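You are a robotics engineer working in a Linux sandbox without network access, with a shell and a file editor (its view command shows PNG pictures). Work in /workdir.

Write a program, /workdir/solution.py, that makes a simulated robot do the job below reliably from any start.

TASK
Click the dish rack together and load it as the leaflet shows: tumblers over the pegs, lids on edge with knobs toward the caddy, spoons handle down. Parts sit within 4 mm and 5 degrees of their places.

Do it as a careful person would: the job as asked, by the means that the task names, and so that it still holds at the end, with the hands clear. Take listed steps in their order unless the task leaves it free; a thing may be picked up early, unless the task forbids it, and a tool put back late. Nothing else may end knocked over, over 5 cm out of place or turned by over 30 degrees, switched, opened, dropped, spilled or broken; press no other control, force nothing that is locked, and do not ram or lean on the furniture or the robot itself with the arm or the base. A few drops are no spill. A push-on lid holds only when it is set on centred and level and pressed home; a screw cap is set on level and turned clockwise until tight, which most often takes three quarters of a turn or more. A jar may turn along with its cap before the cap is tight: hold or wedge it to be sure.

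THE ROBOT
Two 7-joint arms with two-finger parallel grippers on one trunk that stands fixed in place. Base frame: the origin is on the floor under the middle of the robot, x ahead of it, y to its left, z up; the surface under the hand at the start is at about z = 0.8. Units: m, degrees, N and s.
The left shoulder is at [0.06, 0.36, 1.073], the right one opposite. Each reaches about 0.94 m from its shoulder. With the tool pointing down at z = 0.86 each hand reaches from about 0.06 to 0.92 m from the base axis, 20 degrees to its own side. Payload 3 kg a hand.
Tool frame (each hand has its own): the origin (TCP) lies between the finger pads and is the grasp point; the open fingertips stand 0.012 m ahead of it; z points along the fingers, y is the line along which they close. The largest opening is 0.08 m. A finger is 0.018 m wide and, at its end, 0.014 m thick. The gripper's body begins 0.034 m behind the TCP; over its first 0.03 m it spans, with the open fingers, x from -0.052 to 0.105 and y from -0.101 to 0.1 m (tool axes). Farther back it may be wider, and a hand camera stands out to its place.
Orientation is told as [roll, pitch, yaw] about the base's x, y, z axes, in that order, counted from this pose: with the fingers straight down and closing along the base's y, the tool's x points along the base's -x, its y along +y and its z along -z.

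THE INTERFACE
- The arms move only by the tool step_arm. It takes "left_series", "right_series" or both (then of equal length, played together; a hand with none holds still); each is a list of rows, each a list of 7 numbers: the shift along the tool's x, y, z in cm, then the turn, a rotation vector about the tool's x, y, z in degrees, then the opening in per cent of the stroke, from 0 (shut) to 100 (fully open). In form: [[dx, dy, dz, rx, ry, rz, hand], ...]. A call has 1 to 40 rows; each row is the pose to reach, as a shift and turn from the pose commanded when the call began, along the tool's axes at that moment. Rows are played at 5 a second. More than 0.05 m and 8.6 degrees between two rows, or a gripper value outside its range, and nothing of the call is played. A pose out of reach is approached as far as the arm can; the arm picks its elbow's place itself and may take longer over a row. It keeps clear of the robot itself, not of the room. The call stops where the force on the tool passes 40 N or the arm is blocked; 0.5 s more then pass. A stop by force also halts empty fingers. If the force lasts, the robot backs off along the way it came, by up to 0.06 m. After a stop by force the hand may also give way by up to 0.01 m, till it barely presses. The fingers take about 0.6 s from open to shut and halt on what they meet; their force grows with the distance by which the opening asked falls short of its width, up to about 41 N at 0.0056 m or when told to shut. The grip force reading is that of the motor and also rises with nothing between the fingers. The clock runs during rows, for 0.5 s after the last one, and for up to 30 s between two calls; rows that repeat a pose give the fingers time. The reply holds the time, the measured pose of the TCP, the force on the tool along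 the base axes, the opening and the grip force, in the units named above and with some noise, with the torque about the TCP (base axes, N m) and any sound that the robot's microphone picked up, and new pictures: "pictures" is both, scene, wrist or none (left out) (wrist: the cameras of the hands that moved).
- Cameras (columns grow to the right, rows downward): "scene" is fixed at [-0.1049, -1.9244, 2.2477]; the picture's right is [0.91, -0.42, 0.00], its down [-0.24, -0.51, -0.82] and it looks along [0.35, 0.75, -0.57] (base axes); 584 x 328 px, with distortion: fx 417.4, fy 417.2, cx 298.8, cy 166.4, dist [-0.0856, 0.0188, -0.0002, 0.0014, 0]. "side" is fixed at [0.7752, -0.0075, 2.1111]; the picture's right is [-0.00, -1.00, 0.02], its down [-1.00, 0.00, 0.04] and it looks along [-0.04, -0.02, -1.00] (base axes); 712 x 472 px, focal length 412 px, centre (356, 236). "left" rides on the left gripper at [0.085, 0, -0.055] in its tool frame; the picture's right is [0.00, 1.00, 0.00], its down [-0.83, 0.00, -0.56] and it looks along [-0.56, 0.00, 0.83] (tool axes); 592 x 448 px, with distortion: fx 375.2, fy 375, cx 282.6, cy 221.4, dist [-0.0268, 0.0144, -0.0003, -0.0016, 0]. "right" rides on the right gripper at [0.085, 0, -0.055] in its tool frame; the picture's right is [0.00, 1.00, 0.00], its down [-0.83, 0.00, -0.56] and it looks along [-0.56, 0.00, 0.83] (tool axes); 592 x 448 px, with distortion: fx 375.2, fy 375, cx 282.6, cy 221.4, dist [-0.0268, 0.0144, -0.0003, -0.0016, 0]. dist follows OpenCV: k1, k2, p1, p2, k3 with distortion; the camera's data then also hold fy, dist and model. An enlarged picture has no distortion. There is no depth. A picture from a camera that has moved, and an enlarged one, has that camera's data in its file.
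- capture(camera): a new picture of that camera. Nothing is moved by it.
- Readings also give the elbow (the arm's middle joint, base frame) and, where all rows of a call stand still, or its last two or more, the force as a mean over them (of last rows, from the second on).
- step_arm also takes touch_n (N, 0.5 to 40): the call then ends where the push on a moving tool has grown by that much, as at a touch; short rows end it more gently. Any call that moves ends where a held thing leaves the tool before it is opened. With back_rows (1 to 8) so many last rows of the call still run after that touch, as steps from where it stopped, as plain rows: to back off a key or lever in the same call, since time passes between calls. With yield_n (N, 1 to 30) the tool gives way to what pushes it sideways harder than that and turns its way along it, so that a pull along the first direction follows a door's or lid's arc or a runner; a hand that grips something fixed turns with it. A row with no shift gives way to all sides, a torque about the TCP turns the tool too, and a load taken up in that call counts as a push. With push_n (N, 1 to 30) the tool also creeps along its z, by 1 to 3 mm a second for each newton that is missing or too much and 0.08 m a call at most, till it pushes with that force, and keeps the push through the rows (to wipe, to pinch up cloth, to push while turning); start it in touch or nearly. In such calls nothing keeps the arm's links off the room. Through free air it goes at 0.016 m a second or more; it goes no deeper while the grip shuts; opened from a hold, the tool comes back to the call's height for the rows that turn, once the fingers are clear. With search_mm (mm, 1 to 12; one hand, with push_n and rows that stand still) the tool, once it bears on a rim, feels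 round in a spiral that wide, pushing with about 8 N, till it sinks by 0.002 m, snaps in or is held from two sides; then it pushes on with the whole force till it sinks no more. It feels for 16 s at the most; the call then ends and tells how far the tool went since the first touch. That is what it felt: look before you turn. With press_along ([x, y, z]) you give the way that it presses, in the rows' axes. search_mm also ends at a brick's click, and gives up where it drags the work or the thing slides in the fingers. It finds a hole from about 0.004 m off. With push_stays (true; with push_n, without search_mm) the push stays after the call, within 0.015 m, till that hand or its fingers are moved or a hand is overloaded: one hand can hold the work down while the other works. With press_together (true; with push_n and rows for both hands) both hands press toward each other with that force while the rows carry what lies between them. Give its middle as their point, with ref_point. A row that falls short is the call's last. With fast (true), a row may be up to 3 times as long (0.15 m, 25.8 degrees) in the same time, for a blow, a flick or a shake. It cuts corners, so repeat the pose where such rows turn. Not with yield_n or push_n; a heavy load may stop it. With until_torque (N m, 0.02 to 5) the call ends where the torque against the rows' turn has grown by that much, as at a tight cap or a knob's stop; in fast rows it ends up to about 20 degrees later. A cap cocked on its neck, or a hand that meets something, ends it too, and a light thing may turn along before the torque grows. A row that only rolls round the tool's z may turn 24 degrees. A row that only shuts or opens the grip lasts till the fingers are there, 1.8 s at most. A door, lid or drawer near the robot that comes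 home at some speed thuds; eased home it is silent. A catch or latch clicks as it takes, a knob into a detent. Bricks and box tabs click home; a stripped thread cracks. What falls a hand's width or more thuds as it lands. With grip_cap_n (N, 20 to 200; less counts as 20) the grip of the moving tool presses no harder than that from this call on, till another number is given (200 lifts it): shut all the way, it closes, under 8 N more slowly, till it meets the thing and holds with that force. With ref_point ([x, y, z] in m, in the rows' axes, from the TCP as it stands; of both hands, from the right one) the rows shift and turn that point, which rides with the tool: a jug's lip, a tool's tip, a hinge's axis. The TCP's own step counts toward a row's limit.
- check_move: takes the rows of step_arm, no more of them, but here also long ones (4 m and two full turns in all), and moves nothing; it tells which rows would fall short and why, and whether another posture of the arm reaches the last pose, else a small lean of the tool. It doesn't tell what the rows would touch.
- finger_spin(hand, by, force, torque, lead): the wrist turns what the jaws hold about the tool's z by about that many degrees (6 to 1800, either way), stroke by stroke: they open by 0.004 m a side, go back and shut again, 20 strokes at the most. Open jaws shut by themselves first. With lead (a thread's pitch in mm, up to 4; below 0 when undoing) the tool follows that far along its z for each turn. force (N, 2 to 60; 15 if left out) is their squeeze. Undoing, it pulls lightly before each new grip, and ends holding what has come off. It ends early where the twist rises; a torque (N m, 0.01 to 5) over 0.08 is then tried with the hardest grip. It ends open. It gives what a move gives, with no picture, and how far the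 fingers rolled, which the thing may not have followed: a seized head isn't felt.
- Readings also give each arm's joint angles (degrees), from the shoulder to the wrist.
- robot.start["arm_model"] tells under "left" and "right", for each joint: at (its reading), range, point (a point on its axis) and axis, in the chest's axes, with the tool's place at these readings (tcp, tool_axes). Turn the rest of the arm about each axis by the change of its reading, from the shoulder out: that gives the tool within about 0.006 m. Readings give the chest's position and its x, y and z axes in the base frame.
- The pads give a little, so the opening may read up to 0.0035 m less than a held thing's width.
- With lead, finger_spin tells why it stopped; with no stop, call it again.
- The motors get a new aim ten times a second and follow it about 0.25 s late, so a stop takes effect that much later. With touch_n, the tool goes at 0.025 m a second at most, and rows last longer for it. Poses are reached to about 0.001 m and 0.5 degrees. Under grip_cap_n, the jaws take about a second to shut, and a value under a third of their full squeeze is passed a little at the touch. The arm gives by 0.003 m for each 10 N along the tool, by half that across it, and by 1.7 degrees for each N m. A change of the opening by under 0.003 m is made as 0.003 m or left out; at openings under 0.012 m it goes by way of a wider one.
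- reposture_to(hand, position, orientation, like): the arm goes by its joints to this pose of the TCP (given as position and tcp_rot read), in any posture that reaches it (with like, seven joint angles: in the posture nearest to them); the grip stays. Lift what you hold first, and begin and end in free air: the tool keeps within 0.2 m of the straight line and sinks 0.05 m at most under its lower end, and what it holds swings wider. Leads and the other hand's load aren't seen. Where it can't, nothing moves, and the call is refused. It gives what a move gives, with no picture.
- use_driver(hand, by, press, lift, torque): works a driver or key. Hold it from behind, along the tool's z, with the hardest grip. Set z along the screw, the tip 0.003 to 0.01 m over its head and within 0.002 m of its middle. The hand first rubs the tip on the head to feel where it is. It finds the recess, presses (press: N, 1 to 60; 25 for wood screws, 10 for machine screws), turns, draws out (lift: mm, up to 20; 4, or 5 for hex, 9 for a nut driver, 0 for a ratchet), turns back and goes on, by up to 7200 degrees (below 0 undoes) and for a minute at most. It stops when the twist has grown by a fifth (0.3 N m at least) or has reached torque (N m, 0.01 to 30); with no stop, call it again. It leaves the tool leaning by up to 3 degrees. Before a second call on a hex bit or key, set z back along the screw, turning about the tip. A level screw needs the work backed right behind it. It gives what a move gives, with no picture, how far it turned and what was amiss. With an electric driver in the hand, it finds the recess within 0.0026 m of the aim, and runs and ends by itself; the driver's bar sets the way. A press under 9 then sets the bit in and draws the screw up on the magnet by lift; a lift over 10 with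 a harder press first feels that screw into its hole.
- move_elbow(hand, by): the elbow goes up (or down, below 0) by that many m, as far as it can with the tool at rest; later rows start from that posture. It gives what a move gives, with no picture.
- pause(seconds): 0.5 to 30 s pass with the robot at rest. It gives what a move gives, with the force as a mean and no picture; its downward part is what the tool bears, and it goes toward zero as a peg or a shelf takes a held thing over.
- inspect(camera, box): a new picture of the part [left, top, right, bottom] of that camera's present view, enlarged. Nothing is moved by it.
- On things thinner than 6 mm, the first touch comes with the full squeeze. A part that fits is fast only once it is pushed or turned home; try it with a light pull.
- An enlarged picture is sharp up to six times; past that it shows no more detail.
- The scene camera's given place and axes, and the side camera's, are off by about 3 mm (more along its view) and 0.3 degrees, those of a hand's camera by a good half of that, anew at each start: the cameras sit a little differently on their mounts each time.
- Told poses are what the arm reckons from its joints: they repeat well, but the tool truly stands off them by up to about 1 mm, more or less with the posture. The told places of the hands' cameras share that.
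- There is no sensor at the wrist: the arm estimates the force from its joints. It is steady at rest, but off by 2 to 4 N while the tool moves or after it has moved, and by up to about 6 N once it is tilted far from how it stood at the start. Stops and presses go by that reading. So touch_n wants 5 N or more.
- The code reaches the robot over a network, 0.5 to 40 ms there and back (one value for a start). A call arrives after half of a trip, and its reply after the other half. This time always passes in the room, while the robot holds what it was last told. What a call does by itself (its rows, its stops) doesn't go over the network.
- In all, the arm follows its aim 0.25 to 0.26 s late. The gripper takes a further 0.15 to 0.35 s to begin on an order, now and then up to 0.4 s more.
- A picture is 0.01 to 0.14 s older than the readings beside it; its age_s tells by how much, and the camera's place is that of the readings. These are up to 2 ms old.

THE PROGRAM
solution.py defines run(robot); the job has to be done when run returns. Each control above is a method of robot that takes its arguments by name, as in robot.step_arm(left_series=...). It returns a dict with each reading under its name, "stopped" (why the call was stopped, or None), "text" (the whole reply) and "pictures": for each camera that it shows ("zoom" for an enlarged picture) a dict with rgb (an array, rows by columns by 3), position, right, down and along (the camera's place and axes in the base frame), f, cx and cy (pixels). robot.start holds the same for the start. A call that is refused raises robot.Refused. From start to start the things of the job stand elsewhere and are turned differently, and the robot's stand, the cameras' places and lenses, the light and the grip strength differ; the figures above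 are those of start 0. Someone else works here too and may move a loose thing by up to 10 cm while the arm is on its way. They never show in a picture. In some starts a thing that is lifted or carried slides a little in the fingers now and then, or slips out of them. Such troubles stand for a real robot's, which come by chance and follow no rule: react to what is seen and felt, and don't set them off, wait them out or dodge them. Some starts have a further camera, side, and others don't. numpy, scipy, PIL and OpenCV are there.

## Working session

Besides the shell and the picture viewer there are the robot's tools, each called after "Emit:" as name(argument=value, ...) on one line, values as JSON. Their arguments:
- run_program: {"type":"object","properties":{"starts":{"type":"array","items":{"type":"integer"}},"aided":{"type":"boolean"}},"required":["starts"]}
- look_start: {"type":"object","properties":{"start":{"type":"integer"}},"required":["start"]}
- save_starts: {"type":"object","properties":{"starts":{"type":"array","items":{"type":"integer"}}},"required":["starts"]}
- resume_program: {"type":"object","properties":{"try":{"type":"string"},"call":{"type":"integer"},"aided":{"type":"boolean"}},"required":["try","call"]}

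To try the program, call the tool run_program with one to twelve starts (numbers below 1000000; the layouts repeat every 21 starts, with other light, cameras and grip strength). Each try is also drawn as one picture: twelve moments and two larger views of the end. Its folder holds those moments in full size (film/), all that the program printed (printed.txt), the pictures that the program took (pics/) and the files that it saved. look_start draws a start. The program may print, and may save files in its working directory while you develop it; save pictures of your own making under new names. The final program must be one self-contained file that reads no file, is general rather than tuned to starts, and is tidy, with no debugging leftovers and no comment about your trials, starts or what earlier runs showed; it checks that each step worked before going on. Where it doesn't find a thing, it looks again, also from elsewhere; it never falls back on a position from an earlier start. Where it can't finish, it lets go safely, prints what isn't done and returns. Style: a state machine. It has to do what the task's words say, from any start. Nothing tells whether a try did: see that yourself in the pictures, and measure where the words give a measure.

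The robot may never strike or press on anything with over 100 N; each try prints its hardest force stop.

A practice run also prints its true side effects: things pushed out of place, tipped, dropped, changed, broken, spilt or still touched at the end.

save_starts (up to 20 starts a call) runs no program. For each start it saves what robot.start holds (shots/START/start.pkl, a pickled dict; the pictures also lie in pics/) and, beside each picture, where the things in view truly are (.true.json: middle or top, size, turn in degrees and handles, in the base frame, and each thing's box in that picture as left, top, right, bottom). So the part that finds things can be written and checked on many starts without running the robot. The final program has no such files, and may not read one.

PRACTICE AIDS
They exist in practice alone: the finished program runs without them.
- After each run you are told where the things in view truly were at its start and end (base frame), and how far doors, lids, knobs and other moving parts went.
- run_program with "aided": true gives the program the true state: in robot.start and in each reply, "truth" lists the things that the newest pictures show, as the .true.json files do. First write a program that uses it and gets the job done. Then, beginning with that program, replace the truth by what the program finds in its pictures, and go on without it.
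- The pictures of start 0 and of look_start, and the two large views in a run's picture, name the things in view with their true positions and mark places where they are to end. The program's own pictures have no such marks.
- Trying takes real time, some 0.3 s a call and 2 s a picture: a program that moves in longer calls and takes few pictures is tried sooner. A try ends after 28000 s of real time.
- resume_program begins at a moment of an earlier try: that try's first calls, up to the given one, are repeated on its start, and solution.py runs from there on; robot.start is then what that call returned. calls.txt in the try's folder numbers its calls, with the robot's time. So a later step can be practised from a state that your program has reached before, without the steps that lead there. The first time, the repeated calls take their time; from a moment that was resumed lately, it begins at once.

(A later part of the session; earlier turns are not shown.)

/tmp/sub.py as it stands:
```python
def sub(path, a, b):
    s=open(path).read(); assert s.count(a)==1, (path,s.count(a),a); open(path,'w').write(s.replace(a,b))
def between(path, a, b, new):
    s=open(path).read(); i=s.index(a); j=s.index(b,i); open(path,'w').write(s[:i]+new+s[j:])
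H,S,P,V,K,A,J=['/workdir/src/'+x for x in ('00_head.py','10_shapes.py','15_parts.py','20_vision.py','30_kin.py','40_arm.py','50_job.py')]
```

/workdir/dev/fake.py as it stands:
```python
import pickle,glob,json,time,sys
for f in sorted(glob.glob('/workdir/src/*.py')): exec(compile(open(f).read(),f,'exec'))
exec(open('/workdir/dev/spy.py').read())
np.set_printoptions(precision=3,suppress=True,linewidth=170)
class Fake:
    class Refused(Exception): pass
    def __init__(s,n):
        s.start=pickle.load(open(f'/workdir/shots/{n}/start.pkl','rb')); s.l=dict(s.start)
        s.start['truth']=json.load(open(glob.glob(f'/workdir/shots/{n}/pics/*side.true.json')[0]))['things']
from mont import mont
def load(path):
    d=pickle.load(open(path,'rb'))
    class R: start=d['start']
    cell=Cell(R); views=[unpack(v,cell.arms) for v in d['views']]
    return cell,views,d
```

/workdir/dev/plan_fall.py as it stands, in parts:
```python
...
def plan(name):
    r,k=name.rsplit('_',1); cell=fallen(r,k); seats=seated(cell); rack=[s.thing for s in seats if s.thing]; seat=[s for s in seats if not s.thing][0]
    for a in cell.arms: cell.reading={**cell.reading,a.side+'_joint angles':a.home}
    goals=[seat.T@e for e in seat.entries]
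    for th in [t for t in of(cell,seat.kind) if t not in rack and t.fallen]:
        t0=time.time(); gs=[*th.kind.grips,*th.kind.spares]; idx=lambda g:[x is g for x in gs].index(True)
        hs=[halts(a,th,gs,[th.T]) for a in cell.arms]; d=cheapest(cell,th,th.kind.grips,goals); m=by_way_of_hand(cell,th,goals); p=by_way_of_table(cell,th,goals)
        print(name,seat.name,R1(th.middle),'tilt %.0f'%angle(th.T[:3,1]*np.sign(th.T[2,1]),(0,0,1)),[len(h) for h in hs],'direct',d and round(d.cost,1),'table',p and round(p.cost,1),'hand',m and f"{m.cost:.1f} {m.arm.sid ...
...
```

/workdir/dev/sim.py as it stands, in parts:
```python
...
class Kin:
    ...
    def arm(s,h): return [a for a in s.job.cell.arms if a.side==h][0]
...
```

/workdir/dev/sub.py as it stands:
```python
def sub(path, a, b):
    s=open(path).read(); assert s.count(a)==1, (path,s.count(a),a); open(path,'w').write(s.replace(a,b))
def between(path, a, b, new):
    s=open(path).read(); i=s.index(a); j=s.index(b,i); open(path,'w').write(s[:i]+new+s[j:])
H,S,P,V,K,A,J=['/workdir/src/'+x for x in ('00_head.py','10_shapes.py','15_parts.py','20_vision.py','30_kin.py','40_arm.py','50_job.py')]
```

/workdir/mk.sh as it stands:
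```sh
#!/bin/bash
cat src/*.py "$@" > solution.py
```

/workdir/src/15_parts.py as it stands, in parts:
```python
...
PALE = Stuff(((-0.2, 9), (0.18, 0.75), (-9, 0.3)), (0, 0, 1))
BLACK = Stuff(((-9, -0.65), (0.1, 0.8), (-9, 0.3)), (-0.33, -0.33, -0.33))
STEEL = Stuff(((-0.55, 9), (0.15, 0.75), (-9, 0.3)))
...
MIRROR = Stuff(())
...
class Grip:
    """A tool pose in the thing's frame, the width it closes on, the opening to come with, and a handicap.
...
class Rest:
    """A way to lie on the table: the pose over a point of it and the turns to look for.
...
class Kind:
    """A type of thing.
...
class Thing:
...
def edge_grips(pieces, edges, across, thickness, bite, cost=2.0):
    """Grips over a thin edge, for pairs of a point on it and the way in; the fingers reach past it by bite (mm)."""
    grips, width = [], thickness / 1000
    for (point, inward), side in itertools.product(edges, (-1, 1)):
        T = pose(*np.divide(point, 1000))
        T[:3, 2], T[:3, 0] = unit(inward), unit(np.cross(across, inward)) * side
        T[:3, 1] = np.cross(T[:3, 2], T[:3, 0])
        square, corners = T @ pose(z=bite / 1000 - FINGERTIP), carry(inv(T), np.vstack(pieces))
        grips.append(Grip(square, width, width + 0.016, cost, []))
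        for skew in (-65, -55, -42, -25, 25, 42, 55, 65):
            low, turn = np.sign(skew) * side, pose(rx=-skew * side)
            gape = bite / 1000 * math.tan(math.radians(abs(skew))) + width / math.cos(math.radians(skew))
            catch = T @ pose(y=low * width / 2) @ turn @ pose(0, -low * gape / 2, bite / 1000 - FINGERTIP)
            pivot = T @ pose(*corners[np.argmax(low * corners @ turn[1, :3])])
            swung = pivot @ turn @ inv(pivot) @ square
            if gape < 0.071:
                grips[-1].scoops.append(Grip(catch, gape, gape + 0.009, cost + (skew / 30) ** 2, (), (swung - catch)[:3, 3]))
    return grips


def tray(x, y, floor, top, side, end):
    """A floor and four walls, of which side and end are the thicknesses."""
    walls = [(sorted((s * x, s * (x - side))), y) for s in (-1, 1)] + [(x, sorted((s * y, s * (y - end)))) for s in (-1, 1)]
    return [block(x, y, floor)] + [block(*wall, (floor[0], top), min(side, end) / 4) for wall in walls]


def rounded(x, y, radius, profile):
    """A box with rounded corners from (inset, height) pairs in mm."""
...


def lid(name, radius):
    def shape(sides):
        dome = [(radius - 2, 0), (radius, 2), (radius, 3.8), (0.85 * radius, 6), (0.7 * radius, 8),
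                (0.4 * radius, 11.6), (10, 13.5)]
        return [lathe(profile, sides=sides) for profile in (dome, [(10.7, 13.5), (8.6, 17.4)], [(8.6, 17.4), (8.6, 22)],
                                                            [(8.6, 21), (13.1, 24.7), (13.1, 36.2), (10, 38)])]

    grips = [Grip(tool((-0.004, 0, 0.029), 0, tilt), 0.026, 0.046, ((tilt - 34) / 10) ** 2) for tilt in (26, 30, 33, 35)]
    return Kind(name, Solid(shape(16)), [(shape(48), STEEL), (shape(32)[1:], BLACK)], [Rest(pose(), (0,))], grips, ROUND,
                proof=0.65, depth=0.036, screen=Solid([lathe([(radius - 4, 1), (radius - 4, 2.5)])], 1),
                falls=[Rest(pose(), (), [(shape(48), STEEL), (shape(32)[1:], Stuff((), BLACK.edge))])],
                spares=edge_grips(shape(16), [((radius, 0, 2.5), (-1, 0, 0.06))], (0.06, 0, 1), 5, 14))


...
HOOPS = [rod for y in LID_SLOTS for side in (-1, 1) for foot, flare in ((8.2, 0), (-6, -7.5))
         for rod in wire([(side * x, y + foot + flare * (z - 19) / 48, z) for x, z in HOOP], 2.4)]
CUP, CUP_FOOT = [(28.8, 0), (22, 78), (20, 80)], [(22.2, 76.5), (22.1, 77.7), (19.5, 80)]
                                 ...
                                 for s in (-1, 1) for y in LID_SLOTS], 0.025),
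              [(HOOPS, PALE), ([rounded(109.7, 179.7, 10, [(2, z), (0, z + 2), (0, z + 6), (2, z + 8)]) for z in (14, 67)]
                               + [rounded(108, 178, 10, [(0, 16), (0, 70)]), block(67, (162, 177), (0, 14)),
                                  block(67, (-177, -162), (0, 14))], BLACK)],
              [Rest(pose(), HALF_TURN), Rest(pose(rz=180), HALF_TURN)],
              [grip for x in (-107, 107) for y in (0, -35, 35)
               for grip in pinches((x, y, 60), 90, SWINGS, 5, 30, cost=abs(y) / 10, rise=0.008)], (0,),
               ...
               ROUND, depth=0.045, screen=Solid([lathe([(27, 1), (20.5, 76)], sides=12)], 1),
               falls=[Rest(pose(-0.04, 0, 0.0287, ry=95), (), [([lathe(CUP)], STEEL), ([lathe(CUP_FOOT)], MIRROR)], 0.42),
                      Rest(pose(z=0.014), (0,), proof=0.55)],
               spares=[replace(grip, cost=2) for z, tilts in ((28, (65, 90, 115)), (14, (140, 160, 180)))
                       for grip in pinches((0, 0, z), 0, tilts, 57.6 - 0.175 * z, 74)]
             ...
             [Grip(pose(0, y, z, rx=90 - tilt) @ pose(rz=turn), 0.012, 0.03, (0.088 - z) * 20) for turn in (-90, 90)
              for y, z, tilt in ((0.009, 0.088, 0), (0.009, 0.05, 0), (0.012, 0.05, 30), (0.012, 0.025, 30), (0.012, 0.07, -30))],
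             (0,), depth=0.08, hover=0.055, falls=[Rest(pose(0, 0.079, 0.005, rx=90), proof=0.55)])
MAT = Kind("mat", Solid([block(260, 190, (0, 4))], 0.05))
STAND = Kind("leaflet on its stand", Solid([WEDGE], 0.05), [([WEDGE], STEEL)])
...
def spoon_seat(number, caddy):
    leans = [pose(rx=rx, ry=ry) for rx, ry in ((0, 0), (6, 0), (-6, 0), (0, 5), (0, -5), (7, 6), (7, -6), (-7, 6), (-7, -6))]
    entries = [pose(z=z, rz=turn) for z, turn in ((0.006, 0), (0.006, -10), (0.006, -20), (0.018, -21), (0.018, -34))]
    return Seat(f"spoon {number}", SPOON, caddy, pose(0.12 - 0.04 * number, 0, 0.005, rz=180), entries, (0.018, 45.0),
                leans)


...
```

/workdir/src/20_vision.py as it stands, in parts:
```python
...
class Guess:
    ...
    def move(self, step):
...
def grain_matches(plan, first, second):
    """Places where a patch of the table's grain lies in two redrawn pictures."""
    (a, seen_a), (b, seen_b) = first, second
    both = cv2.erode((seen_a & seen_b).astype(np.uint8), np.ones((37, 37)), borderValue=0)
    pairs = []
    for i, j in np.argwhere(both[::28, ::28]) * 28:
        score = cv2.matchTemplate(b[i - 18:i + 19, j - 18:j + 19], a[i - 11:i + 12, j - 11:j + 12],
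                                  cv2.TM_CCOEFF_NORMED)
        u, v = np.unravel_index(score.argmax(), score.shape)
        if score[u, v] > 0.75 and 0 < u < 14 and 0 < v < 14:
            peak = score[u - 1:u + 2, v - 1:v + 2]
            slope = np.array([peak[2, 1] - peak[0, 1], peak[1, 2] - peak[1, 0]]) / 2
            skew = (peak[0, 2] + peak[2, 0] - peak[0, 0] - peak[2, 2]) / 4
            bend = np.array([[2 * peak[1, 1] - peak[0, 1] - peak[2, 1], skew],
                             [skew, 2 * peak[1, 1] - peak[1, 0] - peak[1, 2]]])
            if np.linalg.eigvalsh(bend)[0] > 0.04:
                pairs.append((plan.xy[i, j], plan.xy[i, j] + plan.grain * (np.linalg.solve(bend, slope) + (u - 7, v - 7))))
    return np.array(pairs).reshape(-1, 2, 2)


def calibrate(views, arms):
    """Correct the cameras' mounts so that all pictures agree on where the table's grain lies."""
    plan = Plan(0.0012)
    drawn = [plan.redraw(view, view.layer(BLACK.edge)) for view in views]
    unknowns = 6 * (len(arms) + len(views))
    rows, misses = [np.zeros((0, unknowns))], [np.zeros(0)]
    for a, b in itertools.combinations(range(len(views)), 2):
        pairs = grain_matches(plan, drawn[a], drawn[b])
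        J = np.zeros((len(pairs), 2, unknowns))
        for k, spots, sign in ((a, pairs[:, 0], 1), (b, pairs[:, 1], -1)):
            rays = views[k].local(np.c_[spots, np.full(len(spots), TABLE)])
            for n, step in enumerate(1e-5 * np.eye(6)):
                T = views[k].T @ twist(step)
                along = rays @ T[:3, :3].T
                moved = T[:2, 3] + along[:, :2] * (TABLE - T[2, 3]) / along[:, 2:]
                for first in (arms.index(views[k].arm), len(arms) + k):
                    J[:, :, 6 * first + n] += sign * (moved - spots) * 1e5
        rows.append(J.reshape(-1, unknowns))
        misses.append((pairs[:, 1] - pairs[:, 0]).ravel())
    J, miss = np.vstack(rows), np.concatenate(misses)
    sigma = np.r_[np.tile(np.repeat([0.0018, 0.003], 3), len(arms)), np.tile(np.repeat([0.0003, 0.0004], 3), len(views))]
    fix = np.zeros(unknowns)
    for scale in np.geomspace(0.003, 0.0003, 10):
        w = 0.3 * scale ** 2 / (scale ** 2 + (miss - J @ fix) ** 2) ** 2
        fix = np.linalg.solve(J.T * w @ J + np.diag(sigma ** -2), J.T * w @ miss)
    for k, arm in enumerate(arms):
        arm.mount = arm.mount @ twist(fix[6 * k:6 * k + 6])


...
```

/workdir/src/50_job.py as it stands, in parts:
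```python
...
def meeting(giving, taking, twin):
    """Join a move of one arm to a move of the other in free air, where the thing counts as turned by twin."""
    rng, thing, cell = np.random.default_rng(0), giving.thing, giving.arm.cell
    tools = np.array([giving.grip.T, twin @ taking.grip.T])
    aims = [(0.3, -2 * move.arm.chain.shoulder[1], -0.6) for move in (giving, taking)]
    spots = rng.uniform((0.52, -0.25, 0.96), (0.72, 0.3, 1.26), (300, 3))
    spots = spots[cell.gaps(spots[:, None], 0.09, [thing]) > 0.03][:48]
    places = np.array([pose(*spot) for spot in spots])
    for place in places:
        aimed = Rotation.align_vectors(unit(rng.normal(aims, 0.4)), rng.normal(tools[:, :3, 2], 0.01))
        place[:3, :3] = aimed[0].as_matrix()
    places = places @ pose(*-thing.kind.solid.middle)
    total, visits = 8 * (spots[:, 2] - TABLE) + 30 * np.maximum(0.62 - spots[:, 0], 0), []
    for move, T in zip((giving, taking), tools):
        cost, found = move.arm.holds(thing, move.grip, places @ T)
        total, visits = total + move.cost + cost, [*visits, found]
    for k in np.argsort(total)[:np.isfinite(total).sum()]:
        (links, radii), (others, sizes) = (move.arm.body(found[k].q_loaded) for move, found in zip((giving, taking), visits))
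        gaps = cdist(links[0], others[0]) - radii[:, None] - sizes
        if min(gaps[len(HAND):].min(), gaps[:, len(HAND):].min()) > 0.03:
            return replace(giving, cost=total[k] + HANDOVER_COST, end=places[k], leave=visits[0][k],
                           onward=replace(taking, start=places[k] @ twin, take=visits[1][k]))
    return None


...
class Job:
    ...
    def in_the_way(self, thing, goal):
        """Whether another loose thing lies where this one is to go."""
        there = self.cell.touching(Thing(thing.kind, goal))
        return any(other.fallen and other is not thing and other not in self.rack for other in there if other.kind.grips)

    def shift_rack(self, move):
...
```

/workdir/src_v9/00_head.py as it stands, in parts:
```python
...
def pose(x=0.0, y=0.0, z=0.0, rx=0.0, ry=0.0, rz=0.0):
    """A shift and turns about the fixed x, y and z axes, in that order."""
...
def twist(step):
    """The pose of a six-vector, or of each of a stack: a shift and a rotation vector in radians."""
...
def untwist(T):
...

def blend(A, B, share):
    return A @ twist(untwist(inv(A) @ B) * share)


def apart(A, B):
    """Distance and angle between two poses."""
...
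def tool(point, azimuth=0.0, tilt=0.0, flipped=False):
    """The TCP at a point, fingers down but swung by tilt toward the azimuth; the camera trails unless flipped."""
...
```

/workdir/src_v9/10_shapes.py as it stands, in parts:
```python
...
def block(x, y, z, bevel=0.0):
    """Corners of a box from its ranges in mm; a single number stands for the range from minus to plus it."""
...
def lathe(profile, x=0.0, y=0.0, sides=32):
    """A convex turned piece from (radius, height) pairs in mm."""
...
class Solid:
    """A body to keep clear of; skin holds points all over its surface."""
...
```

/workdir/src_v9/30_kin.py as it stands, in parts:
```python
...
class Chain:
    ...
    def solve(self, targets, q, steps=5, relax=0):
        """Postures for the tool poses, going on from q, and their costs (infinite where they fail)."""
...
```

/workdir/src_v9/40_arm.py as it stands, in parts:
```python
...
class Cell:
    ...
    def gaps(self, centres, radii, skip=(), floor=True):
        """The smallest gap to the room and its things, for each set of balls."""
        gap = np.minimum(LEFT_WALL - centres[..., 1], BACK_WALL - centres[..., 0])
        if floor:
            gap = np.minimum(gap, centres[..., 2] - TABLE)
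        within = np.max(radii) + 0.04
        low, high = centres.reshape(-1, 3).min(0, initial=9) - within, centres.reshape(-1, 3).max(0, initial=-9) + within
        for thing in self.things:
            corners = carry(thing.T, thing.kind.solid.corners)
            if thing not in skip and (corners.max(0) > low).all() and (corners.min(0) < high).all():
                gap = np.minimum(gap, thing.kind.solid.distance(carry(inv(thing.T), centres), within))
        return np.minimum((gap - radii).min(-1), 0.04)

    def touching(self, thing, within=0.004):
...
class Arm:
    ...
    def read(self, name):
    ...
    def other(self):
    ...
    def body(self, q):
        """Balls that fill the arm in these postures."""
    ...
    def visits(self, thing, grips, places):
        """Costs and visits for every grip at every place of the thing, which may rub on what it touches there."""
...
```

```bash
cd /workdir && python - <<'E'
exec(open('/workdir/dev/sub.py').read())
sub(H,"""def blend(A, B, share):
    return A @ twist(untwist(inv(A) @ B) * share)


""","")
sub(P,"""            swung = pivot @ turn @ inv(pivot) @ square
            if gape < 0.071:
                grips[-1].scoops.append(Grip(catch, gape, gape + 0.009, cost + (skew / 30) ** 2, (), (swung - catch)[:3, 3]))
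""","""            heave = (pivot @ turn @ inv(pivot) @ square - catch)[:3, 3]
            if gape < 0.071:
                grips[-1].scoops.append(Grip(catch, gape, gape + 0.009, cost + (skew / 30) ** 2, (), heave))
""")
sub(P,"""    walls = [(sorted((s * x, s * (x - side))), y) for s in (-1, 1)] + [(x, sorted((s * y, s * (y - end)))) for s in (-1, 1)]
""","""    walls = ([(sorted((s * x, s * (x - side))), y) for s in (-1, 1)]
             + [(x, sorted((s * y, s * (y - end)))) for s in (-1, 1)])
""")
sub(P,"""    grips = [Grip(tool((-0.004, 0, 0.029), 0, tilt), 0.026, 0.046, ((tilt - 34) / 10) ** 2) for tilt in (26, 30, 33, 35)]
    return Kind(name, Solid(shape(16)), [(shape(48), STEEL), (shape(32)[1:], BLACK)], [Rest(pose(), (0,))], grips, ROUND,
                proof=0.65, depth=0.036, screen""","""    grips = [Grip(tool((-0.004, 0, 0.029), 0, tilt), 0.026, 0.046, ((tilt - 34) / 10) ** 2)
             for tilt in (26, 30, 33, 35)]
    return Kind(name, Solid(shape(16)), [(shape(48), STEEL), (shape(32)[1:], BLACK)], [Rest(pose(), (0,))], grips,
                ROUND, proof=0.65, depth=0.036, screen""")
sub(P,"""              [(HOOPS, PALE), ([rounded(109.7, 179.7, 10, [(2, z), (0, z + 2), (0, z + 6), (2, z + 8)]) for z in (14, 67)]
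                               + [rounded(108, 178, 10, [(0, 16), (0, 70)]), block(67, (162, 177), (0, 14)),
                                  block(67, (-177, -162), (0, 14))], BLACK)],
""","""              [(HOOPS, PALE),
               ([rounded(109.7, 179.7, 10, [(2, z), (0, z + 2), (0, z + 6), (2, z + 8)]) for z in (14, 67)]
                + [rounded(108, 178, 10, [(0, 16), (0, 70)]), block(67, (162, 177), (0, 14)),
                   block(67, (-177, -162), (0, 14))], BLACK)],
""")
sub(P,"""               falls=[Rest(pose(-0.04, 0, 0.0287, ry=95), (), [([lathe(CUP)], STEEL), ([lathe(CUP_FOOT)], MIRROR)], 0.42),
""","""               falls=[Rest(pose(-0.04, 0, 0.0287, ry=95), (), [([lathe(CUP)], STEEL), ([lathe(CUP_FOOT)], MIRROR)],
                           proof=0.42),
""")
sub(P,"""              for y, z, tilt in ((0.009, 0.088, 0), (0.009, 0.05, 0), (0.012, 0.05, 30), (0.012, 0.025, 30), (0.012, 0.07, -30))],
""","""              for y, z, tilt in ((0.009, 0.088, 0), (0.009, 0.05, 0), (0.012, 0.05, 30), (0.012, 0.025, 30),
                                 (0.012, 0.07, -30))],
""")
sub(P,"""    leans = [pose(rx=rx, ry=ry) for rx, ry in ((0, 0), (6, 0), (-6, 0), (0, 5), (0, -5), (7, 6), (7, -6), (-7, 6), (-7, -6))]
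""","""    leans = [pose(rx=rx, ry=ry)
             for rx, ry in ((0, 0), (6, 0), (-6, 0), (0, 5), (0, -5), (7, 6), (7, -6), (-7, 6), (-7, -6))]
""")
sub(V,"""                pairs.append((plan.xy[i, j], plan.xy[i, j] + plan.grain * (np.linalg.solve(bend, slope) + (u - 7, v - 7))))
""","""                shift = np.linalg.solve(bend, slope) + (u - 7, v - 7)
                pairs.append((plan.xy[i, j], plan.xy[i, j] + plan.grain * shift))
""")
sub(V,"""    sigma = np.r_[np.tile(np.repeat([0.0018, 0.003], 3), len(arms)), np.tile(np.repeat([0.0003, 0.0004], 3), len(views))]
""","""    sigma = np.repeat([0.0018, 0.003] * len(arms) + [0.0003, 0.0004] * len(views), 3)
""")
sub(A,"""        within = np.max(radii) + 0.04
        low, high = centres.reshape(-1, 3).min(0, initial=9) - within, centres.reshape(-1, 3).max(0, initial=-9) + within
""","""        within, points = np.max(radii) + 0.04, centres.reshape(-1, 3)
        low, high = points.min(0, initial=9) - within, points.max(0, initial=-9) + within
""")
sub(J,"""        (links, radii), (others, sizes) = (move.arm.body(found[k].q_loaded) for move, found in zip((giving, taking), visits))
""","""        links, radii = giving.arm.body(visits[0][k].q_loaded)
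        others, sizes = taking.arm.body(visits[1][k].q_loaded)
""")
sub(J,"""        there = self.cell.touching(Thing(thing.kind, goal))
        return any(other.fallen and other is not thing and other not in self.rack for other in there if other.kind.grips)
""","""        there = set(self.cell.touching(Thing(thing.kind, goal))) - {thing, *self.rack}
        return any(other.fallen for other in there if other.kind.grips)
""")
E
./mk.sh dev/wrap.py && awk 'length>120 {print FILENAME": "FNR}' src/*.py; OMP_NUM_THREADS=1 python dev/sim.py 3 2>&1 | cut -c1-600
```

```text
3 82s 375 142 bas:r5/1@0.76,-0.10,180 h7:1 end:l7/2 h23:2 end:r4/1 h32:2 tum:r4/3 h28:3 tum:r5/2 h24:2 tum:r0/3 h24:3 tum:r2/3 h16:2 tum:r0/1 h24:3 tum:r7/2 h24:4 bas:l3/2 h25:2 lid:r1/3 h34:3 lid:r2/2 h35:3 lid:r1/4 h31:4 lid:r3/4 h33:3 cadP:l0/4@0.66,0.22,-120 h17:1 cad:r11/2 h46:4 spo:r0/7 h37:3 spo:r0/6 h37:2 spo:r0/6 h39:3 spo:r0/6 h38:3 spo:r0/7 h38:3
```

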